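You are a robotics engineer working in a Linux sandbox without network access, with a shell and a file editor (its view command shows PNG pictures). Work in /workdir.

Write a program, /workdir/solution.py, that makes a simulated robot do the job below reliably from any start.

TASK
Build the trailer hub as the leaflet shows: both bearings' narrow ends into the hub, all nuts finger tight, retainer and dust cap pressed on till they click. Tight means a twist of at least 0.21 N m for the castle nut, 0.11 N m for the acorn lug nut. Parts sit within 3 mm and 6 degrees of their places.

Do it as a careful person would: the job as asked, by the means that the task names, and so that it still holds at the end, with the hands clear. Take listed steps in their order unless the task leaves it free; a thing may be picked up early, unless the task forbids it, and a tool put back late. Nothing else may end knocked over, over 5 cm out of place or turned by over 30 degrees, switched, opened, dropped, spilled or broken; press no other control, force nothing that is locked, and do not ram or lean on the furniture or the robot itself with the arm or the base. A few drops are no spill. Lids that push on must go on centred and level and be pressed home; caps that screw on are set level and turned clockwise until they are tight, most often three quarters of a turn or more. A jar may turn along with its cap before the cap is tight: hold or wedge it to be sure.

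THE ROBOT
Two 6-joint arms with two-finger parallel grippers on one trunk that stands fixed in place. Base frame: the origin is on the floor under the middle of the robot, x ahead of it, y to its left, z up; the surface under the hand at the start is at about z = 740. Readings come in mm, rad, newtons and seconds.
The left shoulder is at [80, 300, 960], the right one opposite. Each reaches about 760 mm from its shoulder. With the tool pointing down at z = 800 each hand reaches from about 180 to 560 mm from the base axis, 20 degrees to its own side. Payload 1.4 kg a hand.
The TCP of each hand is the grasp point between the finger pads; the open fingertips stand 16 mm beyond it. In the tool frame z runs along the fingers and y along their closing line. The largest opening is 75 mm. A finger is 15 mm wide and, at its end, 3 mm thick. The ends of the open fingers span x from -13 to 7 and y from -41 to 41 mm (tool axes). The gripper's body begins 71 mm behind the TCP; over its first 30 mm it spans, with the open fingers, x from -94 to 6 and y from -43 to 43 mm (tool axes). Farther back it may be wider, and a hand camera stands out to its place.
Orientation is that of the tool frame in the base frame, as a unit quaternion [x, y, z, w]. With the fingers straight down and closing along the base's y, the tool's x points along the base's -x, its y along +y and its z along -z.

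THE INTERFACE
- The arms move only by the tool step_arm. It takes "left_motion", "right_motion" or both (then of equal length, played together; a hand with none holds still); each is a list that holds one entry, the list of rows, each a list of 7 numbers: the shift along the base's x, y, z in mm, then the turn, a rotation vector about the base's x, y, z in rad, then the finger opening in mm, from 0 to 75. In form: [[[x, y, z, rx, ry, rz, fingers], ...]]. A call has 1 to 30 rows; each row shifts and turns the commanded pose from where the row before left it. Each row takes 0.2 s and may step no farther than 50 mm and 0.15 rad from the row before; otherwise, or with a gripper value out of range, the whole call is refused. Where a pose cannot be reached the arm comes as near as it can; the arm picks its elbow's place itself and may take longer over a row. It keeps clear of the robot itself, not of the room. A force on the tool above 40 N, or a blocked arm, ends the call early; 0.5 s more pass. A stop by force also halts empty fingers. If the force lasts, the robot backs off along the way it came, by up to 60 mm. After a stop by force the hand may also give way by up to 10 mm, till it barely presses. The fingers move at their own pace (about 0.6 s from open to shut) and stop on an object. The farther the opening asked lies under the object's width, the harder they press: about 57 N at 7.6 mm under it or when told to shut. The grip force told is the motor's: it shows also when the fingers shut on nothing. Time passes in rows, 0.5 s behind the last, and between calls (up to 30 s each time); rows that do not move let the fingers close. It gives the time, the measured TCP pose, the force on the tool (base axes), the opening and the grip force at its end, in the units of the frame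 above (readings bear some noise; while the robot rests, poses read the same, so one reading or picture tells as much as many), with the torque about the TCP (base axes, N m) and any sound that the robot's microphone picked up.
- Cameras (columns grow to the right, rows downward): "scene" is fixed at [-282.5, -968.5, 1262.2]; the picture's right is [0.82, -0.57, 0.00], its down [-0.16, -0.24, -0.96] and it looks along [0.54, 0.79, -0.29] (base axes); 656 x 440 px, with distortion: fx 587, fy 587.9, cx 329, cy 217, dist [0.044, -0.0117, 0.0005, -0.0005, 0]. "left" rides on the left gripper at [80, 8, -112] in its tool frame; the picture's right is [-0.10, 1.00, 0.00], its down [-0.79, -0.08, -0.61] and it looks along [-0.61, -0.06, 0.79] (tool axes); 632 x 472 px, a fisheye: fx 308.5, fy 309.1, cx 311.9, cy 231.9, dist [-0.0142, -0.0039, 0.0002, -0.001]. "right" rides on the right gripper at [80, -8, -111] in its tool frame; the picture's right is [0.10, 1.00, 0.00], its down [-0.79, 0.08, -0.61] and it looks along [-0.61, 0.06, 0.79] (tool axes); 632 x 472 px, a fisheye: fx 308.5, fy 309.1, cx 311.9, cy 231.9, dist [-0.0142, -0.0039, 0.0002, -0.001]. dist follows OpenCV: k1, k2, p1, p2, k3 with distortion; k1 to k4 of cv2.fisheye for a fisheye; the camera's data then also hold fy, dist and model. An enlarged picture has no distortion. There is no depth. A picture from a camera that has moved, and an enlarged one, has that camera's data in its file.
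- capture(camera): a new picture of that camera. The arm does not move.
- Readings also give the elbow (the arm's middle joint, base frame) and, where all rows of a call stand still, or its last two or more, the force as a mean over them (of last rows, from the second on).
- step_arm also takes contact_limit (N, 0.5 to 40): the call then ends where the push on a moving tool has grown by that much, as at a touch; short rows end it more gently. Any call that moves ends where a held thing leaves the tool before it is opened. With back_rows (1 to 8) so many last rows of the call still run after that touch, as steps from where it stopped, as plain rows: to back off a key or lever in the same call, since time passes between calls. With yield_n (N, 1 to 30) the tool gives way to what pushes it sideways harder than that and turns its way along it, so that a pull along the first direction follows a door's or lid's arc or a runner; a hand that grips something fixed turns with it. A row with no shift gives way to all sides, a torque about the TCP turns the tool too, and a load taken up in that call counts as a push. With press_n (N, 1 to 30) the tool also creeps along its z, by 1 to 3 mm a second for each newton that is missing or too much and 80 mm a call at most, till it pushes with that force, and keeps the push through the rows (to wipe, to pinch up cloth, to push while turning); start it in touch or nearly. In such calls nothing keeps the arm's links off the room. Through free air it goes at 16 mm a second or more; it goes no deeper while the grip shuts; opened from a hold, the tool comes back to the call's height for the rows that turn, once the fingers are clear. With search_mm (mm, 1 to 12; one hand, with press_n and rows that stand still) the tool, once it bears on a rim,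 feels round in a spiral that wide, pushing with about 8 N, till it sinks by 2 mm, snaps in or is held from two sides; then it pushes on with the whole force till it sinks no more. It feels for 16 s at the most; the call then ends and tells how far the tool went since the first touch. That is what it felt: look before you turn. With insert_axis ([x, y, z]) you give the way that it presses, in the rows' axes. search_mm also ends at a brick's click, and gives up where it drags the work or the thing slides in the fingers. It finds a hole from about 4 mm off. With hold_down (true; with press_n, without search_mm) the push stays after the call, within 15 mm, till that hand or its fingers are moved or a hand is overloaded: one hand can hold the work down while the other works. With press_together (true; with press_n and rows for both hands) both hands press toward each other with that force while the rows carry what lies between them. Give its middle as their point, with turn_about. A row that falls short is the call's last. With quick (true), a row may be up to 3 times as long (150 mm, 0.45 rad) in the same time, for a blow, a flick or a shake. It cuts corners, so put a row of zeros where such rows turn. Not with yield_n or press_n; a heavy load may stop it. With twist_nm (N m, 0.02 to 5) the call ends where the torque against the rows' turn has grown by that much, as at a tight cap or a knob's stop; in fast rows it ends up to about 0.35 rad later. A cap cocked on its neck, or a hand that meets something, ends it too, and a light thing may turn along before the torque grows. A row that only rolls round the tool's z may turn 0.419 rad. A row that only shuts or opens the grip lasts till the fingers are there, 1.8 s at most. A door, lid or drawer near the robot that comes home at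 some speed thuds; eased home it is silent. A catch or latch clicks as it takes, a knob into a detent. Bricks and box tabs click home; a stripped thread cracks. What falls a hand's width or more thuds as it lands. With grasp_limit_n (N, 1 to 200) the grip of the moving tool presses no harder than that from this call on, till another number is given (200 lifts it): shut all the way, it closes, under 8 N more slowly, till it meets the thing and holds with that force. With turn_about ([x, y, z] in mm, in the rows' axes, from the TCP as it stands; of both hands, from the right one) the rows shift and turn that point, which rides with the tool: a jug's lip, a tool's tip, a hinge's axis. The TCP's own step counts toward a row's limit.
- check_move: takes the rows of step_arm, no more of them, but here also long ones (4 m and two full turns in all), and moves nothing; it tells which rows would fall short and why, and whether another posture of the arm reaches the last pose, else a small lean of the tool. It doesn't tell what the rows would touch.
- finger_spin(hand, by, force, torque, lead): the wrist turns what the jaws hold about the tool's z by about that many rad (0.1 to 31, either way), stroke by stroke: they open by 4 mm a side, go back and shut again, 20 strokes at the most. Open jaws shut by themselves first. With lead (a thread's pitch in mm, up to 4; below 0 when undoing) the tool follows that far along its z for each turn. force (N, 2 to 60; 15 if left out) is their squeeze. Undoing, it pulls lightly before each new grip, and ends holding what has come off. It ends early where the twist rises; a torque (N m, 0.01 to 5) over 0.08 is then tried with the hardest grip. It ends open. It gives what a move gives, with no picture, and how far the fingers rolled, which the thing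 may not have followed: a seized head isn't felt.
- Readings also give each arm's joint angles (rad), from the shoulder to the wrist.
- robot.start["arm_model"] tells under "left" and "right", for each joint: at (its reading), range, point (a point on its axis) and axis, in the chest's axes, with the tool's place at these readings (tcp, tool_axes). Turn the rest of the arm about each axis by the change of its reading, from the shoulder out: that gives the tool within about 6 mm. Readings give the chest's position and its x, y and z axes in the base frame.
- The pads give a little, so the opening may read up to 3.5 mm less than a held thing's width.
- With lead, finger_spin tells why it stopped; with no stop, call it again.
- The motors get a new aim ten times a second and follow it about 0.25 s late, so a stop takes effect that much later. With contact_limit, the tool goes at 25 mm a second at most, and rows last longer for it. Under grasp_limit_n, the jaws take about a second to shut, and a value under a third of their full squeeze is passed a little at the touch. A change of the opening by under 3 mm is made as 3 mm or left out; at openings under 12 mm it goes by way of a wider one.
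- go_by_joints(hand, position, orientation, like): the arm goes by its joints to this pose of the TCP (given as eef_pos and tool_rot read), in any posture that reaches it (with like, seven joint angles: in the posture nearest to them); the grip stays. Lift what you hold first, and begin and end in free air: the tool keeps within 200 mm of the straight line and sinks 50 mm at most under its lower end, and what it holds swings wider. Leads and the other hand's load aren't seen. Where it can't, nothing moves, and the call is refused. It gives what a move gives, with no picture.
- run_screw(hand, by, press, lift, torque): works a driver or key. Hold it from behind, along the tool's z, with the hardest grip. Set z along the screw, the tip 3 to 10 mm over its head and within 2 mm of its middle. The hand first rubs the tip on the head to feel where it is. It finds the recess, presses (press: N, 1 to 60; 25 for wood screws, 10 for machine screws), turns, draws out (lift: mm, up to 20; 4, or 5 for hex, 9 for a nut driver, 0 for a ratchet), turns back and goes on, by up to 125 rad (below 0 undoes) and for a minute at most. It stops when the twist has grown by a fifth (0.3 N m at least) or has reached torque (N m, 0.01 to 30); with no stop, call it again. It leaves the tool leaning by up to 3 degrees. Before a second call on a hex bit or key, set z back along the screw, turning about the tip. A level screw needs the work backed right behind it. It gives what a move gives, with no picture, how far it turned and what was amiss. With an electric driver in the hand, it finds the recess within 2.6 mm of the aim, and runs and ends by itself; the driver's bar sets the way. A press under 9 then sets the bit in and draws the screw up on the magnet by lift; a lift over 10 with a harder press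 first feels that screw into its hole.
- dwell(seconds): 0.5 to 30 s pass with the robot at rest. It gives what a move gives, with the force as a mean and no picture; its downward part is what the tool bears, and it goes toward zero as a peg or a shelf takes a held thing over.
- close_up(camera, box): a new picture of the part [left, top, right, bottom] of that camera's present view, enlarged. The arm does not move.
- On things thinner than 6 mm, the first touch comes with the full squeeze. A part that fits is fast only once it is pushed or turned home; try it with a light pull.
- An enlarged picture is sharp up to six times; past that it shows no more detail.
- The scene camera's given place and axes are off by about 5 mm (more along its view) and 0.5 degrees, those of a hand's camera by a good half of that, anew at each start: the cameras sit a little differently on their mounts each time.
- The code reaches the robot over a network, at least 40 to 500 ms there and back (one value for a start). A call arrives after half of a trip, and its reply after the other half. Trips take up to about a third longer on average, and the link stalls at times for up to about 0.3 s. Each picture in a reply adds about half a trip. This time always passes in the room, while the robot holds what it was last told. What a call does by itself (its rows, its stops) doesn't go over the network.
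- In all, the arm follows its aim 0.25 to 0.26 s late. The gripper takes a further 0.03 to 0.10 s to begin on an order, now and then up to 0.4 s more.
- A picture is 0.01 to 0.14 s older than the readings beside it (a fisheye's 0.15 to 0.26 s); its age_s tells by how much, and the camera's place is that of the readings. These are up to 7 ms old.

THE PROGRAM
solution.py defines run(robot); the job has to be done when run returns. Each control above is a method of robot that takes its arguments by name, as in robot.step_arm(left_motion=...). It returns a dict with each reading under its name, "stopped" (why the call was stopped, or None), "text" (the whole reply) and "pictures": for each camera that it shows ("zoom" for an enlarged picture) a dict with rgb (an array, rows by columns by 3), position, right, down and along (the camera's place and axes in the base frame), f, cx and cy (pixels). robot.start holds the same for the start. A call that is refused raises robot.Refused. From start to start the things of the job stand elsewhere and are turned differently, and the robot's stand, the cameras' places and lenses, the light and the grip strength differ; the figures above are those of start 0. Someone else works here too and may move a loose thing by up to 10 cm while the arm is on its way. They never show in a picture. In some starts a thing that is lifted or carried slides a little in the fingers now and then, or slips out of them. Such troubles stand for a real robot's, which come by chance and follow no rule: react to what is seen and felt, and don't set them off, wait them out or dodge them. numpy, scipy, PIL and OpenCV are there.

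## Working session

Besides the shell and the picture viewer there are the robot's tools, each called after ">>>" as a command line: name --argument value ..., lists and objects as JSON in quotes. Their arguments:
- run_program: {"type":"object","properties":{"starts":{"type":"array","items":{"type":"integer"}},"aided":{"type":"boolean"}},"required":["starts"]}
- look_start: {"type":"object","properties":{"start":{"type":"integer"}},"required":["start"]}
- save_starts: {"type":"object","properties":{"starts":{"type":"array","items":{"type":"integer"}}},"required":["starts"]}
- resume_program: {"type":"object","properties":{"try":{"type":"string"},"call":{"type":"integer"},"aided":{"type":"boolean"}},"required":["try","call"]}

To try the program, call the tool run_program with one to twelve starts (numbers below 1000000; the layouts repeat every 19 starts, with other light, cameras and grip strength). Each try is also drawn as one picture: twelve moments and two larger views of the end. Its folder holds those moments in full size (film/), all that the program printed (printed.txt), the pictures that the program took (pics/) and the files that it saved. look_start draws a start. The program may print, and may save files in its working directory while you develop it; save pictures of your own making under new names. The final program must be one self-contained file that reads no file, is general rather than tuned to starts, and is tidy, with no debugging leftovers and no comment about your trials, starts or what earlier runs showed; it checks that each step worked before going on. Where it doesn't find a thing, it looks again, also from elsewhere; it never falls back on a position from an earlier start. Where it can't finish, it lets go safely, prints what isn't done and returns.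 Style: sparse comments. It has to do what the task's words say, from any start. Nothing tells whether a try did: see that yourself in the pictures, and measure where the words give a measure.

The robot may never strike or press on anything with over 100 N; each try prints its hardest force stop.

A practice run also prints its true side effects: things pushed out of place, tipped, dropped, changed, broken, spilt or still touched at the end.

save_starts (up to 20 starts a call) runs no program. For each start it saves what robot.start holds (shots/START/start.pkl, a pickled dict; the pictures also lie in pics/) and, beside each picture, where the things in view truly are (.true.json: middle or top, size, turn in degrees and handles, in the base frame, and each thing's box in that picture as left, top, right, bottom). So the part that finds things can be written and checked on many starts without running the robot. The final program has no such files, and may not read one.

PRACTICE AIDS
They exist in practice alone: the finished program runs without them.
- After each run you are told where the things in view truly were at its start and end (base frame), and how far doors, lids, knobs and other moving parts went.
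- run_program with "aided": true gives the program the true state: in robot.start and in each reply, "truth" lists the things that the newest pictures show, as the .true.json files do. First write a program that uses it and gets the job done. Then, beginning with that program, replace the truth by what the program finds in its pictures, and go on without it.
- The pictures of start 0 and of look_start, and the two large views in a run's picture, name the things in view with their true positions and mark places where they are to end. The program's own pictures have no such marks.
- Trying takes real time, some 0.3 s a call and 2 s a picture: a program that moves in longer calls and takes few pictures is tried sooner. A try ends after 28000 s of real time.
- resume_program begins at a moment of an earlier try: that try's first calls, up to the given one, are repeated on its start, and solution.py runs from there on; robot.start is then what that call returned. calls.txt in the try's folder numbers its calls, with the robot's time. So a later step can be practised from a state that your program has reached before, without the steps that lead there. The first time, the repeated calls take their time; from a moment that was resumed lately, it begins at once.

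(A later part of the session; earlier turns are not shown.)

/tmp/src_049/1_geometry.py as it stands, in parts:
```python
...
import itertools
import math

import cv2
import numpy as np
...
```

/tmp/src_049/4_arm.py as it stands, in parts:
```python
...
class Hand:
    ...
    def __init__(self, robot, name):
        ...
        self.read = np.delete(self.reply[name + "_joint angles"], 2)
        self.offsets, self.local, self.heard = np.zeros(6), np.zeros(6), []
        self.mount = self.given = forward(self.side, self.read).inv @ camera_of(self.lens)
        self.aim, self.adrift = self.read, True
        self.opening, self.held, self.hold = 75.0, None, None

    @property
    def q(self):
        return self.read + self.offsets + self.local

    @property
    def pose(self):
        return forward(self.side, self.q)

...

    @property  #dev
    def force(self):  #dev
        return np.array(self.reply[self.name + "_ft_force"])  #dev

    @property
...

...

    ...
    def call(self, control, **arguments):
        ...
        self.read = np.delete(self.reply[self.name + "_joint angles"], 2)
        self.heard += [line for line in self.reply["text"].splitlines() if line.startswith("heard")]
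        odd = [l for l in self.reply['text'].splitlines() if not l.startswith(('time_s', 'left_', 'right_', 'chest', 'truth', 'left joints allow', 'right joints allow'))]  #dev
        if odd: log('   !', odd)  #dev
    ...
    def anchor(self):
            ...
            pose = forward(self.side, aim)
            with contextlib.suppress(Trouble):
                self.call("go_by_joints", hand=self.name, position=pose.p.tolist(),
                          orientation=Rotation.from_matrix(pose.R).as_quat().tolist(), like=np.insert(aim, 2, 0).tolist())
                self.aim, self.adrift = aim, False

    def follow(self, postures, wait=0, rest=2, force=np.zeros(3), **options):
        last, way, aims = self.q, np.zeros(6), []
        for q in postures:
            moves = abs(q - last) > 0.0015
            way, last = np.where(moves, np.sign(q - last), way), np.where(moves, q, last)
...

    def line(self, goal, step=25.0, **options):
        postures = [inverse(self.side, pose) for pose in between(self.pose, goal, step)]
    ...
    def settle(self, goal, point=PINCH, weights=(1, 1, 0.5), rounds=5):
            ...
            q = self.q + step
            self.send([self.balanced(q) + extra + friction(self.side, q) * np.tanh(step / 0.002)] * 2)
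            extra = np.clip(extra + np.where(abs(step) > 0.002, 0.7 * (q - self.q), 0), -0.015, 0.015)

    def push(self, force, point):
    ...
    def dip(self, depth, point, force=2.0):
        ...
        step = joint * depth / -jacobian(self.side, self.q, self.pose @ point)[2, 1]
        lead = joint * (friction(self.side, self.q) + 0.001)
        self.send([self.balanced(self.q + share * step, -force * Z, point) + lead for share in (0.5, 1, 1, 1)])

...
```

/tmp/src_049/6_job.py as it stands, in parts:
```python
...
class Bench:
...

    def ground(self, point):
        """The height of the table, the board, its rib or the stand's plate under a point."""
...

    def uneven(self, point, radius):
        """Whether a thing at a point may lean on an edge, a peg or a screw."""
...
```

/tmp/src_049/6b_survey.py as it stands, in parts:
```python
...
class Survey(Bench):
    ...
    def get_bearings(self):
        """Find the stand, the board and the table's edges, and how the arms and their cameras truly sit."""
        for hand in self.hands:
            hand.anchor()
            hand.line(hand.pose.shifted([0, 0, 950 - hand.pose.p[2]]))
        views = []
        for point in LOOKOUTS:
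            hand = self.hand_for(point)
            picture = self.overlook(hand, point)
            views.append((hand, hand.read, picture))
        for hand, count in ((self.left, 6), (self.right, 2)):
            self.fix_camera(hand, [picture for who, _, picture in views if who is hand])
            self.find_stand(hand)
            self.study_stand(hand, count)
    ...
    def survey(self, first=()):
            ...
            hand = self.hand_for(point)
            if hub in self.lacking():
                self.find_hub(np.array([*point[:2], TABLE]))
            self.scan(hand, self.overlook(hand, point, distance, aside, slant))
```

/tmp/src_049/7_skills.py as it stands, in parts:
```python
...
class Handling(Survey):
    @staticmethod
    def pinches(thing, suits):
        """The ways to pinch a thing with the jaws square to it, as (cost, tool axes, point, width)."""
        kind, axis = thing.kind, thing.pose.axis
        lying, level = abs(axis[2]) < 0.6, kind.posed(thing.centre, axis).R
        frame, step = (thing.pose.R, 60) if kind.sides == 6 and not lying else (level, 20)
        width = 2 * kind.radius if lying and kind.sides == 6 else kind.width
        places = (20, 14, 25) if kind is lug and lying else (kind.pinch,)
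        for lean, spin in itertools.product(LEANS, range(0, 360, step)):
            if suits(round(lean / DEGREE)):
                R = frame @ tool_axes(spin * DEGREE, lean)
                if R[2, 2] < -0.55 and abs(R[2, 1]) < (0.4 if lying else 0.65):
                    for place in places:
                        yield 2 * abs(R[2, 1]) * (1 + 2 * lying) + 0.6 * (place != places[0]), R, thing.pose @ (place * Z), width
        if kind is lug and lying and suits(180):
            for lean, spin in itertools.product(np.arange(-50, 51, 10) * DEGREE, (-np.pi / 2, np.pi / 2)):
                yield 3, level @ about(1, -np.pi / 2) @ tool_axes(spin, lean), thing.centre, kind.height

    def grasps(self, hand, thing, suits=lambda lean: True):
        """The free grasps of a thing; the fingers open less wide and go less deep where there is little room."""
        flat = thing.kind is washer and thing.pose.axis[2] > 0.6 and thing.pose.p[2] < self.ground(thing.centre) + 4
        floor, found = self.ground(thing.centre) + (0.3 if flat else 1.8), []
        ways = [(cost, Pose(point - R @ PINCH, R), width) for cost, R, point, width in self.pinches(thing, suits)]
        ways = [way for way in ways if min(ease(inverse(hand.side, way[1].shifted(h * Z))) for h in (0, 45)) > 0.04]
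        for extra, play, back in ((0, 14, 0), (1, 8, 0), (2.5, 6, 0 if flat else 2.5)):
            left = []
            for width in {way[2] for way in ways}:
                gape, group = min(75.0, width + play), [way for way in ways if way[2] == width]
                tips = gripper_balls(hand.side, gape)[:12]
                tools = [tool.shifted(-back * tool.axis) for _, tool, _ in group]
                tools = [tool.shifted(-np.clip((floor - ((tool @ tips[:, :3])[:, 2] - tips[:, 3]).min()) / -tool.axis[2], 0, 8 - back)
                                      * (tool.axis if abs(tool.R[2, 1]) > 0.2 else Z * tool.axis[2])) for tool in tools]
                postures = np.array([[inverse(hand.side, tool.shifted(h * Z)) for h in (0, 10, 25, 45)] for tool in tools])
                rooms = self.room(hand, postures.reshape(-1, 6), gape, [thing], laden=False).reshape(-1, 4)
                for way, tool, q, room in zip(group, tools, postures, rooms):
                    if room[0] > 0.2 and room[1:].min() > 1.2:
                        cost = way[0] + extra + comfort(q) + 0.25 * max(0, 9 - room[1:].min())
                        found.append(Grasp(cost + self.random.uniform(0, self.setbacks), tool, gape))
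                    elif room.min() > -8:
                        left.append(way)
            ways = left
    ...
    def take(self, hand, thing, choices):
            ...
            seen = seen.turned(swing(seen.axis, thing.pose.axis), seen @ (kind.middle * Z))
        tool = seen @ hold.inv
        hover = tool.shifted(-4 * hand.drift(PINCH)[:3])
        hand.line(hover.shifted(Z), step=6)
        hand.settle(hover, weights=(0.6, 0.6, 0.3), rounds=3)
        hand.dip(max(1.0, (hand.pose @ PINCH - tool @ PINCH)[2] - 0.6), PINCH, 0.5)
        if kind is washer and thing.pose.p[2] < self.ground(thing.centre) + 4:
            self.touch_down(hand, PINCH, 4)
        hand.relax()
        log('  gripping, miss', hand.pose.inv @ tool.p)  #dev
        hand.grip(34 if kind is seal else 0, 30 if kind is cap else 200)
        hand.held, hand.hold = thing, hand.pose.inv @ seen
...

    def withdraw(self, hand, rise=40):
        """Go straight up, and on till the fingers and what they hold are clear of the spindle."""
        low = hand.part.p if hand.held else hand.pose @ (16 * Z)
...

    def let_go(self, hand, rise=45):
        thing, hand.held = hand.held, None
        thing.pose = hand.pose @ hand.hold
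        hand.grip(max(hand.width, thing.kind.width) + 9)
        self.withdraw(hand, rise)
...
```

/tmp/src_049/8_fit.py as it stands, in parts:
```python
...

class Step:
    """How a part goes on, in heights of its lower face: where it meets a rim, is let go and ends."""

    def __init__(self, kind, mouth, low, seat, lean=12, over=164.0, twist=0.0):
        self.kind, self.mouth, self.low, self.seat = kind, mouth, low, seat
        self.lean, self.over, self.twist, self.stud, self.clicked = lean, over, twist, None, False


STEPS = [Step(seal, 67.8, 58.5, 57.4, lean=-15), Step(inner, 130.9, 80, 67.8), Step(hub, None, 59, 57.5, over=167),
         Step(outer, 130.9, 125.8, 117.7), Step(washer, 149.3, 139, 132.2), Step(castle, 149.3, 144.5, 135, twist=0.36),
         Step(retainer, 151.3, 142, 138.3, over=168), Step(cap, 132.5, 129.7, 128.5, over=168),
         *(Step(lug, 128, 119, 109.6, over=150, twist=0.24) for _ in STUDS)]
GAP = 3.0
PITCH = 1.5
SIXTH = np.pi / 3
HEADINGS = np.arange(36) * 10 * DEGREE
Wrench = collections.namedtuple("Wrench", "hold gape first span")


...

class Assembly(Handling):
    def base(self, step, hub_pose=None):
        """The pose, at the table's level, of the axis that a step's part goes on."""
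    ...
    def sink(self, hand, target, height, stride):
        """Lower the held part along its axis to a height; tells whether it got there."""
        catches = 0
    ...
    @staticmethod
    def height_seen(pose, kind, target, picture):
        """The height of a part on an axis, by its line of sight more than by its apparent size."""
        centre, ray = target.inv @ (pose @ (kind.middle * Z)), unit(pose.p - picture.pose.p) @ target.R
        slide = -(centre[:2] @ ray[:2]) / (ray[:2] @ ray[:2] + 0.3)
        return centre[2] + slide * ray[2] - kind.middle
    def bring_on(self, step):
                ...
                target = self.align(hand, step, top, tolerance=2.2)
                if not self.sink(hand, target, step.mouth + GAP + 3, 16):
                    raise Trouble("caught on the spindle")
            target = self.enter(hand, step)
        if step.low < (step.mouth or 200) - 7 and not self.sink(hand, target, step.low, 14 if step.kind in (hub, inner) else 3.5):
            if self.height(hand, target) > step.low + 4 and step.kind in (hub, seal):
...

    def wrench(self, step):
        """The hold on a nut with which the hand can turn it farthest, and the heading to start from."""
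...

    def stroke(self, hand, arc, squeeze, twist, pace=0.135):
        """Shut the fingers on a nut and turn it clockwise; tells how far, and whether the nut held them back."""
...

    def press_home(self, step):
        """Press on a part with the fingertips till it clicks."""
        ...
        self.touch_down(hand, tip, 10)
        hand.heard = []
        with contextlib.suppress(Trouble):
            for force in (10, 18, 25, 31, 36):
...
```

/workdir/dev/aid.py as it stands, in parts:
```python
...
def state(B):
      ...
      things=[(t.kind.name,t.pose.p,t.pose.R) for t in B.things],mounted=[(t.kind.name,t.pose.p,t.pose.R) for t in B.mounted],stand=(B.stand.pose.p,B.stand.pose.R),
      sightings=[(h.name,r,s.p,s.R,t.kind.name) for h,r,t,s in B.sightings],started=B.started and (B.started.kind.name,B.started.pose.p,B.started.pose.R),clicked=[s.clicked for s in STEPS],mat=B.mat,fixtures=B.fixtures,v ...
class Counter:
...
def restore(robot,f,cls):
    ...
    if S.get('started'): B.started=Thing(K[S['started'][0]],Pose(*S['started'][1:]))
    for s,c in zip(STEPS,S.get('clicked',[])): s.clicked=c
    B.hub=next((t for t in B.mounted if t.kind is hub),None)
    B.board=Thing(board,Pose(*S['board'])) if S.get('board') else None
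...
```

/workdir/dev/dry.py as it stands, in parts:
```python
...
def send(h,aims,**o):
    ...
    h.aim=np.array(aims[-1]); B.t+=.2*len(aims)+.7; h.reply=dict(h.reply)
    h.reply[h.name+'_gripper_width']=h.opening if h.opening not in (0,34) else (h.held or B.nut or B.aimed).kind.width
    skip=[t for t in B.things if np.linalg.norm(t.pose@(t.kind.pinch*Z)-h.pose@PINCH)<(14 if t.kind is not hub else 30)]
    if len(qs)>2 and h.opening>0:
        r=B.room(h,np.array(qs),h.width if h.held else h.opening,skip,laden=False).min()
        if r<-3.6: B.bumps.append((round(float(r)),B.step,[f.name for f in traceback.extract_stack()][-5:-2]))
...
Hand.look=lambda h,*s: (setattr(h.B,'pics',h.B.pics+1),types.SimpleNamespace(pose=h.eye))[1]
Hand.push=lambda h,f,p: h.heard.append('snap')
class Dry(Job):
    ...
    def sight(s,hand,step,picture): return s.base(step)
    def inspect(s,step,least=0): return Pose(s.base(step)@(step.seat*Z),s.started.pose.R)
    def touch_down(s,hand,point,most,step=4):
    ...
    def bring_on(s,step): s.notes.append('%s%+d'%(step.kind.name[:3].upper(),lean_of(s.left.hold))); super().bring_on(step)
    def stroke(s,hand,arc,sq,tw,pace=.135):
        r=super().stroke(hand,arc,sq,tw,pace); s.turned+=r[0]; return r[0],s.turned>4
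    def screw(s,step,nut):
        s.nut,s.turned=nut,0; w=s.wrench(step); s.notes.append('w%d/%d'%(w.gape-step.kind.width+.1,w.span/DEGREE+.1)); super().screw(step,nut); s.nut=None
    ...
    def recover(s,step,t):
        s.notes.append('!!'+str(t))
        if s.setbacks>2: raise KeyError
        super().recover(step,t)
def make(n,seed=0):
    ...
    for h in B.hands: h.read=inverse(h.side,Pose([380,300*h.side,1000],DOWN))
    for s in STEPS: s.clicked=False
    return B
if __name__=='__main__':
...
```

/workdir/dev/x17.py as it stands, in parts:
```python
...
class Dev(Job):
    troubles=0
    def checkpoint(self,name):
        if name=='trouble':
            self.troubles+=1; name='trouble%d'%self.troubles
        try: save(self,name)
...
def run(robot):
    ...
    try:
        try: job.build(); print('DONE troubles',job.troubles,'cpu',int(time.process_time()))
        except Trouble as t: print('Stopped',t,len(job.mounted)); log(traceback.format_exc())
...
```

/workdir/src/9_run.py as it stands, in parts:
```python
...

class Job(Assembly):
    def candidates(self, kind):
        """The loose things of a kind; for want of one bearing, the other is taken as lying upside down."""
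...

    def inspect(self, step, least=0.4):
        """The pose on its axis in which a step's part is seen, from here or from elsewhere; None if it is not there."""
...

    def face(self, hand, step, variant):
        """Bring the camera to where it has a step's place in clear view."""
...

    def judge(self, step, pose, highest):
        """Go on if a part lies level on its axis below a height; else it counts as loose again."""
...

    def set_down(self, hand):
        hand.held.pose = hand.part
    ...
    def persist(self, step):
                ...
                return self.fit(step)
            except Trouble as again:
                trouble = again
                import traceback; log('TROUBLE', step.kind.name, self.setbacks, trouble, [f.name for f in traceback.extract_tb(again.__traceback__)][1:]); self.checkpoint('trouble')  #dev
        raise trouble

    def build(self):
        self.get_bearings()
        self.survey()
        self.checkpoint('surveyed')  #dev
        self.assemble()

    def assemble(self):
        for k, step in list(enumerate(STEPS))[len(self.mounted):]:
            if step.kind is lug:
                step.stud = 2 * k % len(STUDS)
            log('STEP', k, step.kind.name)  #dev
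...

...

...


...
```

```bash
cd /workdir && cat > /tmp/e1.py <<'E'
import sys; sys.path.insert(0,'/tmp')
from ed import *
f='src/4_arm.py'
sub(f,'''        self.offsets, self.local, self.heard = np.zeros(6), np.zeros(6), []
''','''        self.offsets, self.local, self.trail = np.zeros(6), np.zeros(6), {1: np.zeros(6), -1: np.zeros(6)}
''')
sub(f,'''        self.opening, self.held, self.hold = 75.0, None, None
''','''        self.opening, self.held, self.hold, self.clicked = 75.0, None, None, False
''')
sub(f,'''    @property  #dev
    def force(self):  #dev
        return np.array(self.reply[self.name + "_ft_force"])  #dev
''','''    @property
    def force(self):
        return np.array(self.reply[self.name + "_ft_force"])

    def torque(self, point):
        return self.reply[self.name + "_ft_torque"] + np.cross(self.pose.p - point, self.force) / 1000
''')
sub(f,'''        self.heard += [line for line in self.reply["text"].splitlines() if line.startswith("heard")]
''','''        for sound in re.findall("snap|click|pop", "".join(re.findall("^heard.*", self.reply["text"], re.M))):
            self.clicked = sound != "pop"
''')
sub('src/1_geometry.py','import math\n','import math\nimport re\n')
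cut(f,'    def follow(','    def line(','''    def lead(self, q, way):
        """How far the aims have to lie beyond a posture that each joint nears in a way from -1 to 1."""
        return way * friction(self.side, q) + abs(way) * np.where(way > 0, self.trail[1], self.trail[-1])

    def learn(self, q, way):
        """Note by how much the joints have missed a posture after a move through free air."""
        for sense, trail in self.trail.items():
            trail += (way == sense) * 0.35 * np.clip(q - self.q, -0.01, 0.01) - (way == -sense) * trail / 2
            trail.clip(-0.02, 0.02, out=trail)

    def follow(self, postures, wait=0, rest=2, force=np.zeros(3), **options):
        last, way, aims = self.q, np.zeros(6), []
        for q in postures:
            moves = abs(q - last) > 0.0015
            way, last = np.where(moves, np.sign(q - last), way), np.where(moves, q, last)
            aims.append(np.clip(self.balanced(q, force) + self.lead(q, way), LOWEST, HIGHEST))
        self.send([self.aim, self.balanced(self.q)][:wait] + aims + aims[-1:] * rest, **options)
        if rest > 1 and not force.any():
            self.learn(postures[-1], way)

''')
sub(f,'''            self.send([self.balanced(q) + extra + friction(self.side, q) * np.tanh(step / 0.002)] * 2)
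            extra = np.clip(extra + np.where(abs(step) > 0.002, 0.7 * (q - self.q), 0), -0.015, 0.015)
''','''            way = np.sign(step) * (abs(step) > 0.002)
            self.send([self.balanced(q) + extra + self.lead(q, np.tanh(step / 0.002))] * 2)
            extra = np.clip(extra + abs(way) * 0.4 * (q - self.q), -0.012, 0.012)
            self.learn(q, way)
''')
sub(f,'''        lead = joint * (friction(self.side, self.q) + 0.001)
''','''        lead = self.lead(self.q, joint) + joint * 0.001
''')

f='src/6_job.py'
cut(f,'    def ground(','    def uneven(','''    def ground(self, point, rib=True):
        """The height of the table, the board, its rib or the stand's plate under a point."""
        for thing, middle, half, height in ((rib and self.board, (85, 10), (9, 13), 18), (self.board, 0, (130, 120), 10),
                                            (self.stand, 0, (60, 75), 10)):
            if thing and (abs((thing.pose.inv @ point)[:2] - middle) < half).all():
                return TABLE + height
        return TABLE

''')

f='src/7_skills.py'
sub(f,'''    def grasps(self, hand, thing, suits=lambda lean: True):
''','''    def flat(self, thing):
        """Whether a thing is so thin and low that the fingertips have to touch down beside it."""
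        return thing.kind is washer and thing.pose.axis[2] > 0.6 and thing.pose.p[2] < self.ground(thing.centre, False) + 4

    def grasps(self, hand, thing, suits=lambda lean: True):
''')
sub(f,'''        flat = thing.kind is washer and thing.pose.axis[2] > 0.6 and thing.pose.p[2] < self.ground(thing.centre) + 4
        floor, found = self.ground(thing.centre) + (0.3 if flat else 1.8), []
''','''        flat = self.flat(thing)
        floor, found = self.ground(thing.centre, False) + (0.3 if flat else 1.8), []
''')
cut(f,'''        tool = seen @ hold.inv
        hover''','''        log('  gripping''','''        tool = seen @ hold.inv
        self.close_in(hand, tool, self.ground(thing.centre, False))
        if self.flat(thing):
            self.touch_down(hand, PINCH, 4)
''')
sub(f,'''    def withdraw(self, hand, rise=40):
''','''    @staticmethod
    def close_in(hand, tool, floor):
        """Bring the open fingers to a pose, trimming it while their tips are still clear of the floor."""
        tips = tool @ gripper_balls(hand.side, hand.opening)[:6, :3]
        hover = tool.shifted(-np.clip(floor + 5.5 - tips[:, 2].min(), 0, 4) * hand.drift(PINCH)[:3])
        for attempt in range(3):
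            hand.line(hover.shifted((1 + attempt) * Z), step=6)
            hand.settle(hover, weights=(0.7, 0.7, 0.55), rounds=3)
            depth = (hand.pose @ PINCH - tool @ PINCH)[2] - 0.6
            if depth > 0.9:
                hand.dip(depth, PINCH, 0.5)
            miss = tool.inv @ (hand.pose @ PINCH) - PINCH
            log('  close in', depth, miss)  #dev
            if (abs(miss) < np.array([2.4, 2.6, 1.9]) + attempt / 2).all():
                break
        hand.relax()

    def withdraw(self, hand, rise=40):
''')
sub(f,'''    def let_go(self, hand, rise=45):
''','''    def let_go(self, hand, rise=45, play=9):
''')
sub(f,'max(hand.width, thing.kind.width) + 9)','max(hand.width, thing.kind.width) + play)')
sub(f,'''        hand.grip(34 if kind is seal else 0, 30 if kind is cap else 200)''','''        hand.grip(34 if kind is seal else 0, 30 if kind is cap else 200)''')

f='src/8_fit.py'
cut(f,'class Step:','GAP =','''class Step:
    """How a part goes on, in heights of its lower face: where it meets a rim, is let go and ends."""

    def __init__(self, kind, mouth, low, seat, lean=12, over=164.0, twist=0.0, pitch=0.0, stud=None):
        self.kind, self.mouth, self.low, self.seat = kind, mouth, low, seat
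        self.lean, self.over, self.twist, self.pitch, self.stud = lean, over, twist, pitch, stud
        self.thing = None


def leaflet():
    return [Step(seal, 67.8, 58.5, 57.4, lean=-15), Step(inner, 130.9, 80, 67.8), Step(hub, None, 59, 57.5, over=167),
            Step(outer, 130.9, 125.8, 117.7), Step(washer, 149.3, 139, 132.2),
            Step(castle, 149.3, 144.5, 135, twist=0.38, pitch=1.5),
            Step(retainer, 151.3, 142, 138.3, over=168), Step(cap, 132.5, 129.7, 128.5, over=168),
            *(Step(lug, 128, 119, 109.6, over=150, twist=0.25, pitch=1.27, stud=stud) for stud in (1, 3, 0, 2, 4))]


''')
sub(f,'PITCH = 1.5\n','')
sub(f,'''class Assembly(Handling):
''','''def eased(arc):
    """The angles of a brisk turn that starts and ends softly."""
    rows = np.arange(int(abs(arc) / 0.28) + 3)
    pace = np.minimum(rows, rows[::-1]).clip(None, 2) + 1
    return arc * np.cumsum(pace) / pace.sum()


class Assembly(Handling):
''')
sub(f,'''to a height; tells whether it got there."""''','''toward a height; tells how high it is then."""''')
sub(f,'''        hand.relax()
        return self.height(hand, target) < height + 0.5
''','''        reached = self.height(hand, target)
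        hand.relax()
        return reached
''')
sub(f,'def height_seen(pose, kind, target, picture):','def height_seen(pose, kind, target, picture, size=0.3):')
sub(f,'(ray[:2] @ ray[:2] + 0.3)','(ray[:2] @ ray[:2] + size)')
sub(f,'''                if not self.sink(hand, target, step.mouth + GAP + 3, 16):
''','''                if self.sink(hand, target, step.mouth + GAP + 3, 16) > step.mouth + GAP + 8:
''')
cut(f,'''        if step.low < (step.mouth or 200) - 7 and''','    def wrench(','''        if step.low < (step.mouth or 200) - 7:
            height = self.sink(hand, target, step.low, 14 if step.kind in (hub, inner) else 3.5)
            if height > step.low + 4.5 and step.kind in (hub, seal):
                raise Trouble("caught on the spindle")

''')
cut(f,'    def stroke(','    def press_home(','''    @staticmethod
    def twist(hand, step, angles, **options):
        """Turn the fingers clockwise about a nut's axis, down its thread; tells whether the nut stopped them."""
        start, pivot = hand.pose, hand.part.p
        postures = [inverse(hand.side, start.turned(about(2, -a), pivot).shifted(-a * step.pitch / 2 / np.pi * Z)) for a in angles]
        try:
            hand.follow(postures, force=-1.5 * Z, **options)
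        except Trouble as trouble:
            if "torque" not in str(trouble) and "left the tool" not in str(trouble):
                raise
            return True
        return False

    def stroke(self, hand, step, arc):
        """Turn a nut on with a light grip; tells whether it may have come tight."""
        # Ending between two flats, the jaws stand wider if the nut has stayed behind.
        arc = max(0.26, min(arc, (arc - 0.26) // SIXTH * SIXTH + SIXTH - 0.26))
        hand.opening = step.kind.width - 5.5
        pivot, before = hand.part.p, hand.part  #dev
        stopped = self.twist(hand, step, eased(arc), wait=2, rest=1, quick=True, twist_nm=0.2)
        log('  stroke', arc / DEGREE, (-rotvec(hand.part.R @ before.R.T)[2] / DEGREE + 30) % 360 - 30, stopped, 'w', hand.width, 'drift', hand.part.p - pivot, hand.torque(hand.part.p)[2]); import devtools; devtools.tell(hand, step.kind.name, above=830)  #dev
        return stopped or abs(hand.width - step.kind.width + 0.7) > 0.9 or hand.torque(hand.part.p)[2] > 0.17

    def tighten(self, hand, step):
        """Turn a nut on, little by little, with the full grip; tells whether it withstands the step's twist."""
        hand.grip(step.kind.width - 9)
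        start, pivot, narrowest = hand.pose, hand.part.p, hand.width
        for arc in (0.12, 0.24, 0.36, 0.48):
            turned = -rotvec(hand.pose.R @ start.R.T)[2]
            self.twist(hand, step, [arc - turned], rest=3)
            torque, narrowest = hand.torque(pivot)[2], min(narrowest, hand.width)
            log('  tighten', arc, -rotvec(hand.pose.R @ start.R.T)[2], 'w', hand.width, 'torque', torque, hand.force); import devtools; devtools.tell(hand, step.kind.name, above=830)  #dev
            if not self.grasped(hand, step.kind) or (turned > 0.05 and torque < 0.13):
                break
            if torque > step.twist or (torque > 0.17 and hand.width > narrowest + 1):
                return True
        return False

    def start_thread(self, step):
        """Give a nut that has just been put on as much of a turn as there is room for."""
        hand = self.left
        hand.hold = self.squared(hand.hold)
        free = self.headings(hand, step, hand.hold, (step.low,), step.kind.width + 8)[1]
        room = runs(free)[round(bearing_of(hand.part.R[:, 0]) / DEGREE / 10) % 36][0]
        if room > 2 and abs(lean_of(hand.hold)) < 30:
            self.twist(hand, step, np.arange(1, min(room - 2, 12) + 1) * 8 * DEGREE, rest=1, twist_nm=0.2)

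    def regrip(self, nut, wrench, near, look):
        """Bring the open fingers round a nut's flats, as far back as they may go; tells by how much they fall short."""
        hand, slack = self.left, max(0.1, SIXTH - wrench.span + 0.2)
        hand.opening = wrench.gape

        def goal(short):
            return Pose(nut.pose.p, about(2, wrench.first - max(-0.1, short))) @ wrench.hold.inv

        short = (wrench.first - bearing_of(nut.pose.R[:, 0]) + slack) % SIXTH - slack
        if near:
            back = (wrench.first - bearing_of((hand.pose @ wrench.hold).R[:, 0]) + 0.5) % (2 * np.pi) - 0.5 - max(-0.1, short)
            hand.follow([inverse(hand.side, goal(short).turned(about(2, a - back), nut.pose.p)) for a in eased(back)],
                        wait=2, quick=True)
        else:
            self.travel(hand, max((goal(short).shifted(h * Z) for h in (20, 13, 6)), key=lambda pose: ease(inverse(hand.side, pose)) > 0))
        for attempt in range(5):
            if look:
                seen = self.see(hand, nut, 8, others=[(t.kind.shape, t.pose) for t in self.mounted if t.kind is cap])
                nut.pose = Pose(seen.p, about(2, bearing_of(seen.R[:, 0])))
                short += wrapped(6 * (wrench.first - bearing_of(seen.R[:, 0]) - short)) / 6
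                short += SIXTH * (short < -slack - 0.1) - SIXTH * (short > wrench.span - 0.1)
            miss = (hand.pose @ wrench.hold).inv @ goal(short) @ wrench.hold
            turned, room = abs(bearing_of(miss.R[:, 0])), 2.8 + attempt / 2
            log('  regrip', miss.p, bearing_of(miss.R[:, 0]) / DEGREE, 'look' * look, 'short', short / DEGREE)  #dev
            if (abs(miss.p) < (room, min(room, (wrench.gape - nut.kind.width) / 2 - 1.5), room - 0.3)).all() and turned < 0.15:
                hand.hold = hand.pose.inv @ Pose(nut.pose.p, (hand.pose @ wrench.hold).R)
                return max(-0.1, short)
            look = np.linalg.norm(miss.p) > 8 or turned > 0.3
            if look or turned > 0.12:
                hand.line(goal(short), step=8)
            hand.settle(goal(short), weights=(0.6, 0.6, 0.6), rounds=2)
        raise Trouble("cannot get a grip on the " + nut.kind.name)

    def screw(self, step, nut):
        """Run a nut down, stroke by stroke, till it withstands the step's twist."""
        hand, wrench = self.left, self.wrench(step)
        stiff, total = False, 0.0
        for count in itertools.count():
            short = self.regrip(nut, wrench, count > 0, stiff or count % 3 == 0)
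            if stiff and self.tighten(hand, step):
                hand.grip(wrench.gape)
                return self.withdraw(hand, 30)
            stiff = hand.torque(nut.pose.p)[2] > 0.17 if stiff else self.stroke(hand, step, wrench.span - short)
            heading = bearing_of(hand.part.R[:, 0])
            turned = (wrench.first - short - heading + 0.5) % (2 * np.pi) - 0.5
            nut.pose = Pose(nut.pose.p - turned * step.pitch / 2 / np.pi * Z, about(2, heading))
            total += max(turned, 0.5)
            if total > 20 * np.pi:
                raise Trouble("the " + nut.kind.name + " does not come tight")

''')
cut(f,'''        hand.heard = []
''',None,'''        with contextlib.suppress(Trouble):
            for force in itertools.takewhile(lambda _: not hand.clicked, (10, 18, 25, 31, 37, 43, 49)):
                hand.push(force, tip)
                log('  push', force, target.inv @ (hand.pose @ tip), hand.force, hand.clicked)  #dev
        hand.relax()
        hand.line(hand.pose.shifted(25 * Z), step=10)


''')

f='src/9_run.py'
sub(f,'''class Job(Assembly):
''','''MISHAPS = (Trouble, ArithmeticError, LookupError, ValueError, cv2.error)


class Job(Assembly):
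    def __init__(self, robot):
        super().__init__(robot)
        self.steps = leaflet()

''')
cut(f,'    def inspect(','    def face(','''    def spot(self, step, least):
        """The pose on its axis in which a step's part shows from here, if it does."""
        hand, kind = self.left, step.kind
        picture = hand.look((self.base(step) @ (110 * Z), 100 if kind is not lug else 130))
        if kind is hub:
            target, others = self.stand.pose, self.screens(hand) + [(STAND[4:5], self.stand.pose)]
        else:
            try:
                target = self.sight(hand, step, picture)
            except Trouble:
                return None
            shift = target @ self.base(step).inv
            others = self.screens(hand) + [(STAND[4:5], shift @ self.stand.pose)] * (kind not in (cap, lug)) + [
                (t.kind.shape, shift @ t.pose) for t in self.mounted if t.kind is (cap if kind is lug else hub)]
        heights = np.arange(step.seat, (step.mouth or 100) + 6, 7)
        guesses = [pose for h in heights for pose in kind.spins(target @ Pose(h * Z))]
        pose, score = locate(picture, kind, guesses, 9, (4, 0.06), others, tries=5)
        if score > least:
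            seen, ray = target.inv @ pose, unit(pose.p - picture.pose.p) @ target.R
            height = seen.p[2] if kind is hub else self.height_seen(pose, kind, target, picture, 0.1)
            log('  inspect', kind.name, 'height', height, 'seat', step.seat, seen.p, 'tilt', angle(seen.axis, Z) / DEGREE, score)  #dev
            return self.base(step) @ seen.shifted(ray * (height - seen.p[2]) / ray[2])

    def sits(self, step, pose, highest):
        """Whether a part lies level on its axis, below a height."""
        seen = self.base(step).inv @ pose
        return seen.p[2] < highest and angle(seen.axis, Z) < 8 * DEGREE and np.linalg.norm(seen.p[:2]) < (9 if step.kind is hub else 4)

    def inspect(self, step, highest, least=0.4):
        """The pose of a step's part, or None; what looks amiss from here is looked at from elsewhere too."""
        hand, poses = self.left, []
        for variant in range(4):
            if variant or np.linalg.norm(hand.pose.p - self.base(step) @ (step.over * Z)) > 70:
                self.face(hand, step, variant)
            poses += filter(None, [self.spot(step, least)])
            if len(poses) > 1 or (poses and self.sits(step, poses[0], highest)):
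                break
        return poses[-1] if poses else None

''')
cut(f,'    def judge(','    def set_down(','''    def judge(self, step, aim, highest):
        """Tell whether a part has come down to a height; if it is askew, or above another, it counts as loose again."""
        pose = self.inspect(step, aim)
        thing, self.started = self.started, None
        if pose is None:
            raise Missing(thing)
        thing.pose = pose
        if not self.sits(step, pose, highest):
            self.things.append(thing)
            raise Trouble("the " + step.kind.name + " sits askew")
        self.started = thing
        return self.sits(step, pose, aim)

    def fit(self, step):
        """Take a step on from wherever it stands, and check it."""
        hand, kind, clicks = self.left, step.kind, step.kind in (retainer, cap)
        if not self.started:
            if kind is hub and not hand.held:
                self.clear_round_spindle()
                self.calibrate(hand)
            if not hand.held:
                self.fetch(step)
            hand.clicked &= not clicks
            self.bring_on(step)
            if step.twist:
                self.start_thread(step)
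            self.started = hand.held
            self.things.remove(self.started)
            # The fingers that hold the outer bearing have little room in the hub's mouth.
            self.let_go(hand, 30, 2 if kind is outer else 9)
        thing, highest = self.started, step.low + 4 if step.twist or clicks else step.seat + 3.5
        self.judge(step, highest, highest)
        if step.twist:
            self.screw(step, thing)
        if clicks and not hand.clicked:
            self.press_home(step)
        if (step.twist or clicks) and not self.judge(step, step.seat + 2.5, highest):
            hand.clicked &= not clicks
            raise Trouble("the " + kind.name + " is not home")
        if clicks and not hand.clicked and self.setbacks < 2:
            raise Trouble("the " + kind.name + " has not clicked")
        thing.pose = Pose(self.base(step) @ (step.seat * Z), about(2, bearing_of(thing.pose.R[:, 0])))
        self.mounted.append(thing)
        step.thing, self.started, self.hub = thing, None, thing if kind is hub else self.hub
        hand.clicked |= clicks

    def recover(self, step, trouble):
        """Get clear, and find out anew where things are."""
        lost = [(trouble.thing, trouble.thing.centre)] if isinstance(trouble, Missing) else []

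        def check(hand):
            hand.call("dwell", seconds=0.5)
            if hand.held and not self.grasped(hand, hand.held.kind):
                lost.append((hand.held, hand.pose.p))
                hand.held = None

        for hand in self.hands:
            if hand.held or hand.pose.p[2] < TABLE + 175:
                check(hand)
                if not hand.held and hand.opening < hand.width:
                    hand.grip(hand.width + 10)
                with contextlib.suppress(Trouble):
                    self.withdraw(hand, 30)
                check(hand)
        for hand in self.hands:
            if hand.held:
                with contextlib.suppress(Trouble):
                    self.feel(hand, hand.look((hand.part @ (hand.held.kind.middle * Z), hand.held.kind.span + 25)))
                if hand is self.right or hand.held.kind is not step.kind or self.setbacks % 2 == 0 or "badly" in str(trouble):
                    self.set_down(hand)
        for thing, point in lost:
            self.things = [t for t in self.things if t is not thing]
            if thing.kind is step.kind and np.linalg.norm((point - self.base(step).p)[:2]) < 45 and self.inspect(step, 200, 0.55):
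                self.started = thing
            else:
                self.started = None if thing is self.started else self.started
                self.survey(first=[point])

''')
sub(f,'''            except Trouble as again:
                trouble = again
                import''','''            except MISHAPS as again:
                trouble = again
                import''')
sub(f,"log('TROUBLE', step.kind.name, self.setbacks, trouble,","log('TROUBLE', step.kind.name, self.setbacks, repr(trouble),")
cut(f,'    def build(','    def checkpoint(','''    def build(self):
        for hand in self.hands:
            hand.anchor()
            hand.line(hand.pose.shifted([0, 0, 950 - hand.pose.p[2]]))
        for last in (False, False, True):
            try:
                self.get_bearings()
                break
            except MISHAPS:
                import traceback; log('TROUBLE bearings', traceback.format_exc())  #dev
                if last:
                    raise
        self.survey()
        self.checkpoint('surveyed')  #dev
        self.assemble()

    def undone(self):
        return [step for step in self.steps if not step.thing]

    def assemble(self):
        capping = next(step for step in self.steps if step.kind is cap)
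        for _ in range(2 * len(self.steps)):
            if not self.undone():
                return
            log('STEP', len(self.mounted), self.undone()[0].kind.name)  #dev
            self.persist(self.undone()[0])
            if capping.thing and not self.left.clicked:
                self.started, capping.thing = capping.thing, None
                self.mounted.remove(self.started)
            self.checkpoint('step%d' % (len(self.mounted) - 1))  #dev

''')
cut(f,'def run(robot):',None,'''def run(robot):
    job = Job(robot)
    try:
        job.build()
    except MISHAPS as mishap:
        print("Stopped:", mishap)
    job.leave()
    if job.undone():
        print("Not fitted:", ", ".join(step.kind.name for step in job.undone()))
''')
sub(f,'''            with contextlib.suppress(Trouble):
                if hand.held:
                    self.withdraw(hand)
                    self.set_down(hand)
        for hand in self.hands:
            with contextlib.suppress(Trouble):
''','''            with contextlib.suppress(*MISHAPS):
                if hand.held:
                    self.withdraw(hand)
                    self.set_down(hand)
        for hand in self.hands:
            with contextlib.suppress(*MISHAPS):
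''')
f='src/6b_survey.py'
sub(f,'''        for hand in self.hands:
            hand.anchor()
            hand.line(hand.pose.shifted([0, 0, 950 - hand.pose.p[2]]))
        views = []''','''        views = []''')
sub(f,'''            if hub in self.lacking():
                self.find_hub(np.array([*point[:2], TABLE]))
            self.scan(hand, self.overlook(hand, point, distance, aside, slant))
''','''            with contextlib.suppress(Trouble):
                if hub in self.lacking():
                    self.find_hub(np.array([*point[:2], TABLE]))
                self.scan(hand, self.overlook(hand, point, distance, aside, slant))
''')
sub(f,'''        hand = self.hand_for(point)
        picture = self.overlook(hand, point)
        guesses = hub.spins''','''        hand = self.hand_for(point)
        try:
            picture = self.overlook(hand, point)
        except Trouble:
            return False
        guesses = hub.spins''')
# dev side
sub('dev/aid.py',"clicked=[s.clicked for s in STEPS]","clicked=B.left.clicked")
sub('dev/aid.py',"    for s,c in zip(STEPS,S.get('clicked',[])): s.clicked=c\n","    B.left.clicked=S.get('clicked') is True\n    for s,t in zip(B.steps,B.mounted): s.thing=t\n")
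f='dev/dry.py'
sub(f,"Hand.push=lambda h,f,p: h.heard.append('snap')","Hand.push=lambda h,f,p: setattr(h,'clicked',True)")
sub(f,"def inspect(s,step,least=0)","def inspect(s,step,highest,least=0)")
sub(f,'''    def stroke(s,hand,arc,sq,tw,pace=.135):
        r=super().stroke(hand,arc,sq,tw,pace); s.turned+=r[0]; return r[0],s.turned>4
''','''    def stroke(s,hand,step,arc):
        super().stroke(hand,step,arc); s.turned+=arc; return s.turned>4
    def tighten(s,hand,step): super().tighten(hand,step); return True
''')
sub(f,"    for s in STEPS: s.clicked=False\n","")
sub(f,"h.opening if h.opening not in (0,34) else (h.held or B.nut or B.aimed).kind.width","max(h.opening,B.nut.kind.width-.6) if B.nut else h.opening if h.opening not in (0,34) else (h.held or B.aimed).kind.width")
sub(f,"r=B.room(h,np.array(qs),h.width if h.held else h.opening,skip","r=B.room(h,np.array(qs),h.width,skip")
sub(f,"if s.setbacks>2: raise KeyError","if s.setbacks>2: raise SystemError")
E
python3 /tmp/e1.py && python3 build.py && cd dev && (timeout 500 python3 dry.py 0 0 1 2 3 4 5 7 8 > /tmp/d0.txt 2>&1 & timeout 500 python3 dry.py 0 10 11 12 13 14 15 16 18 > /tmp/d1.txt 2>&1; wait; cat /tmp/d0.txt /tmp/d1.txt | cut -c1-330)
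```

```text
0 12 FAIL TypeError("can't multiply sequence by non-int of type 'numpy.bool'") t295 p54 cpu12 GRE-15 INN+35 re:cas re:ret HUB+15 OUT+35 re:was WAS+15 CAS+15 w15/190 
1 12 FAIL TypeError("can't multiply sequence by non-int of type 'numpy.bool'") t332 p57 cpu17 re:gre GRE-15 INN+25 re:lug HUB+25 re:out OUT+15 re:was WAS+15 CAS+15 w15/190 
2 12 FAIL TypeError("can't multiply sequence by non-int of type 'numpy.bool'") t245 p46 cpu9 GRE-15 INN+15 re:lug HUB+15 OUT+15 WAS+15 CAS+0 w15/190 
3 12 FAIL TypeError("can't multiply sequence by non-int of type 'numpy.bool'") t204 p42 cpu3 GRE-15 INN+15 HUB+15 OUT+25 WAS+35 CAS+15 w15/190 
4 12 FAIL TypeError("can't multiply sequence by non-int of type 'numpy.bool'") t290 p54 cpu13 GRE-15 re:inn INN+15 re:cas re:lug HUB+15 OUT+15 WAS+25 CAS+15 w15/190 
5 12 FAIL TypeError("can't multiply sequence by non-int of type 'numpy.bool'") t236 p46 cpu8 GRE-15 INN+15 re:lug HUB+15 OUT+15 WAS+25 CAS+15 w15/190 BUMPS [(-4, 'grease seal', ['bring_on', 'bring_on', 'sink'])]
7 12 FAIL TypeError("can't multiply sequence by non-int of type 'numpy.bool'") t287 p54 cpu17 GRE-15 INN+15 re:ret re:lug re:lug HUB+25 OUT+25 WAS+35 CAS+15 w15/190 BUMPS [(-5, 'grease seal', ['bring_on', 'bring_on', 'sink'])]
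8 12 FAIL TypeError("can't multiply sequence by non-int of type 'numpy.bool'") t203 p42 cpu3 GRE-15 INN+15 HUB+15 OUT+15 WAS+15 CAS+15 w15/190 
10 12 FAIL TypeError("can't multiply sequence by non-int of type 'numpy.bool'") t200 p42 cpu3 GRE-15 INN+25 HUB+15 OUT+15 WAS+25 CAS+15 w15/190 
11 12 FAIL TypeError("can't multiply sequence by non-int of type 'numpy.bool'") t267 p50 cpu9 re:gre GRE-15 re:inn INN+15 HUB+15 OUT+25 WAS+35 CAS+35 w15/190 BUMPS [(-4, 'grease seal', ['bring_on', 'bring_on', 'sink'])]
12 12 FAIL TypeError("can't multiply sequence by non-int of type 'numpy.bool'") t294 p54 cpu18 GRE-15 INN+15 re:lug re:lug HUB+25 OUT+35 re:was WAS+15 CAS+15 w15/190 
13 12 FAIL TypeError("can't multiply sequence by non-int of type 'numpy.bool'") t273 p50 cpu10 GRE-15 INN+15 re:lug HUB+15 OUT+35 re:was WAS+15 CAS+15 w15/190 
14 12 FAIL TypeError("can't multiply sequence by non-int of type 'numpy.bool'") t324 p58 cpu17 re:gre GRE-15 INN+15 re:lug re:lug HUB+15 OUT+25 WAS+35 re:cas CAS+15 w15/190 
15 12 FAIL TypeError("can't multiply sequence by non-int of type 'numpy.bool'") t279 p50 cpu8 GRE-15 INN+15 re:cas HUB+15 OUT+35 re:was WAS+15 CAS+15 w15/190 
16 12 FAIL TypeError("can't multiply sequence by non-int of type 'numpy.bool'") t315 p54 cpu13 GRE-15 INN+15 re:lug HUB+25 OUT+35 re:was WAS+15 re:cas CAS+15 w15/190 BUMPS [(-4, 'grease seal', ['bring_on', 'bring_on', 'sink'])]
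18 12 FAIL TypeError("can't multiply sequence by non-int of type 'numpy.bool'") t228 p46 cpu5 GRE-15 INN+15 re:cas HUB+15 OUT+15 WAS+15 CAS+15 w15/190 
```

```bash
cd /workdir && sed -i "s/'look' \* look/'look' * bool(look)/" src/8_fit.py && python3 build.py && cd dev && (timeout 560 python3 dry.py 0 0 1 2 3 4 5 6 7 8 9 > /tmp/d0.txt 2>&1 & timeout 560 python3 dry.py 0 17 10 11 12 13 14 15 16 18 > /tmp/d1.txt 2>&1; wait; cat /tmp/d0.txt /tmp/d1.txt | sed 's/GRE-15//; s/INN.*CAS/../' | cut -c1-300)
```

```text
0 13 OK t855 p132 cpu33  ..+15 w15/190 RET+15 DUS+15 LUG-45 w15/190 re:lug LUG+15 w15/190 re:lug LUG+15 w15/190 re:lug LUG-35 w10/190 re:lug LUG+15 w10/190 BUMPS [(-5, 'lug nut', ['restage', 'put', 'let_go'])]
1 13 OK t877 p131 cpu33 re:gre  ..+15 w15/190 RET+15 DUS+15 LUG+25 w15/130 LUG-45 w15/190 re:lug LUG+25 w15/130 re:lug LUG-45 w10/190 re:lug LUG+15 w10/190 
2 13 OK t797 p124 cpu31  ..+0 w15/190 re:ret RET+15 DUS+15 LUG+15 w15/190 LUG-45 w15/190 re:lug LUG-35 w15/190 re:lug LUG+15 w10/190 re:lug LUG-35 w10/190 BUMPS [(-4, 'lug nut', ['let_go', 'withdraw', 'line'])]
3 13 OK t709 p116 cpu21  ..+15 w15/190 RET+15 DUS+15 LUG-45 w10/190 LUG-45 w10/190 re:lug LUG+15 w15/190 re:lug LUG-45 w15/190 re:lug LUG+15 w15/190 BUMPS [(-6, 'lug nut', ['restage', 'put', 'let_go'])]
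4 13 OK t791 p128 cpu29  re:inn ..+15 w15/190 RET+15 DUS+15 LUG-45 w10/190 LUG-45 w10/190 re:lug LUG-35 w15/190 re:lug LUG-45 w15/190 re:lug LUG-45 w15/180 
5 13 OK t707 p116 cpu23  ..+15 w15/190 RET+25 DUS+15 LUG+15 w15/190 LUG-45 w15/190 LUG-45 w15/190 re:lug LUG-35 w10/190 re:lug LUG-35 w10/190 BUMPS [(-4, 'grease seal', ['bring_on', 'bring_on', 'sink'])]
6 13 FAIL SystemError() t724 p119 cpu39 re:gre  ..+15 w15/190 RET+15 DUS+15 LUG-35 w15/190 re:lug LUG-35 w15/190 re:lug LUG-45 w15/190 re:lug LUG-35 w10/190 !!cannot get at the lug nut !!cannot get at the lug nut !!cannot get at the lug nut 
7 13 OK t817 p132 cpu43  ..+15 w15/190 RET+15 DUS+15 LUG+25 w15/150 re:lug LUG-45 w15/190 re:lug LUG+25 w15/150 re:lug LUG+15 w10/190 re:lug LUG+15 w10/190 BUMPS [(-5, 'grease seal', ['bring_on', 'bring_on', 'sink'])]
8 13 OK t636 p108 cpu12  ..+15 w15/190 RET+15 DUS+15 LUG-45 w15/190 LUG-45 w15/190 LUG-45 w15/190 LUG-45 w10/190 re:lug LUG-35 w10/190 BUMPS [(-4, 'lug nut', ['let_go', 'withdraw', 'line'])]
9 13 OK t828 p126 cpu23 GRE-25 ..+15 w15/150 re:ret RET+15 DUS+25 LUG-45 w10/180 LUG-45 w10/190 LUG-45 w10/80 LUG-45 w15/190 re:lug LUG+25 w10/90 BUMPS [(-9, 'castle nut', ['fit', 'screw', 'screw'])]
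17 13 OK t792 p128 cpu32  ..+15 w15/190 RET+15 DUS+25 LUG-45 w15/190 LUG-45 w15/190 LUG-45 w15/190 re:lug LUG-45 w10/190 re:lug LUG+15 w10/190 BUMPS [(-4, 'hub', ['restage', 'take', 'line'])]
10 13 OK t748 p120 cpu27  ..+15 w15/190 RET+15 DUS+15 LUG-45 w15/190 re:lug LUG-35 w15/190 re:lug LUG+15 w15/190 re:lug LUG-35 w10/190 re:lug LUG-35 w10/190 
11 13 OK t762 p120 cpu26 re:gre  re:inn ..+35 w15/190 RET+25 DUS+15 LUG-45 w10/190 LUG-45 w10/190 LUG-45 w15/190 re:lug LUG-35 w15/190 re:lug LUG+45 w15/190 BUMPS [(-4, 'grease seal', ['bring_on', 'bring_on', 'sink'])]
12 13 OK t819 p131 cpu41  ..+15 w15/190 RET+15 DUS+15 LUG+45 w15/170 re:lug LUG-45 w15/190 re:lug LUG-45 w15/170 re:lug LUG+15 w10/190 re:lug LUG+45 w10/190 
13 13 OK t777 p124 cpu29  ..+15 w15/190 re:ret RET+15 DUS+15 LUG-45 w15/190 LUG-45 w15/190 LUG-45 w15/190 re:lug LUG-45 w10/190 re:lug LUG+15 w10/190 BUMPS [(-5, 'lug nut', ['restage', 'put', 'let_go'])]
14 13 OK t800 p128 cpu32 re:gre  ..+15 w15/190 RET+15 DUS+15 LUG+15 w15/190 LUG-35 w15/190 LUG-45 w15/190 re:lug LUG+15 w10/190 re:lug LUG-35 w10/190 
15 13 OK t826 p127 cpu33  ..+15 w15/190 RET+25 DUS+15 LUG-45 w10/190 re:lug LUG-45 w10/190 re:lug LUG-35 w15/180 re:lug LUG+15 w15/190 re:lug LUG-35 w15/180 
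16 13 OK t893 p136 cpu38  ..+15 w15/190 re:ret RET+15 DUS+15 LUG+15 w10/190 re:lug LUG-35 w10/190 re:lug LUG-45 w15/130 re:lug LUG-35 w15/190 re:lug LUG+25 w15/140 BUMPS [(-4, 'grease seal', ['bring_on', 'bring_on', 'sink'])]
18 13 OK t710 p116 cpu18  ..+15 w15/190 RET+15 DUS+15 LUG-45 w15/190 LUG-45 w15/190 LUG-45 w15/190 re:lug LUG+15 w10/190 re:lug LUG-35 w10/190 
```

```bash
cd /workdir && cat > dev/x18.py <<'E'
from aid import *
import devtools, traceback, time, os
class Abort(Exception): pass
def wall():
    open('tick','w').close(); return os.stat('tick').st_mtime
class Timed(Counter):
    def __getattr__(s,k):
        f=Counter.__getattr__(s,k)
        def g(**kw):
            if wall()-T0[0]>WALL*60: raise Abort('wall')
            return f(**kw)
        return g
class Dev(Job):
    troubles=0
    def checkpoint(self,name):
        if name=='trouble':
            self.troubles+=1; name='trouble%d'%self.troubles
        try: save(self,name)
        except Exception as e: log('nosave',repr(e))
        log('WALL',int(wall()-T0[0]))
        if self.troubles>=LIMIT or len(self.mounted)>=UPTO: raise Abort(name)
LIMIT,UPTO,WALL,T0=8,10,95,[0]
def run(robot):
    T0[0]=wall(); job=Dev(Timed(robot))
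    try:
        try: job.build(); print('DONE troubles',job.troubles,'cpu',int(time.process_time()))
        except MISHAPS as t: print('Stopped',t,len(job.mounted)); log(traceback.format_exc())
        job.leave()
    except Exception as e:
        log(traceback.format_exc()); print('END',repr(e),len(job.mounted),'troubles',job.troubles,'min',int((wall()-T0[0])/60))
E
python3 build.py dev/x18.py
df -h /workdir | tail -1; du -sh runs
```

```text
/dev/vda        252G  8.4G   73G  11% /
6.9G	runs
```

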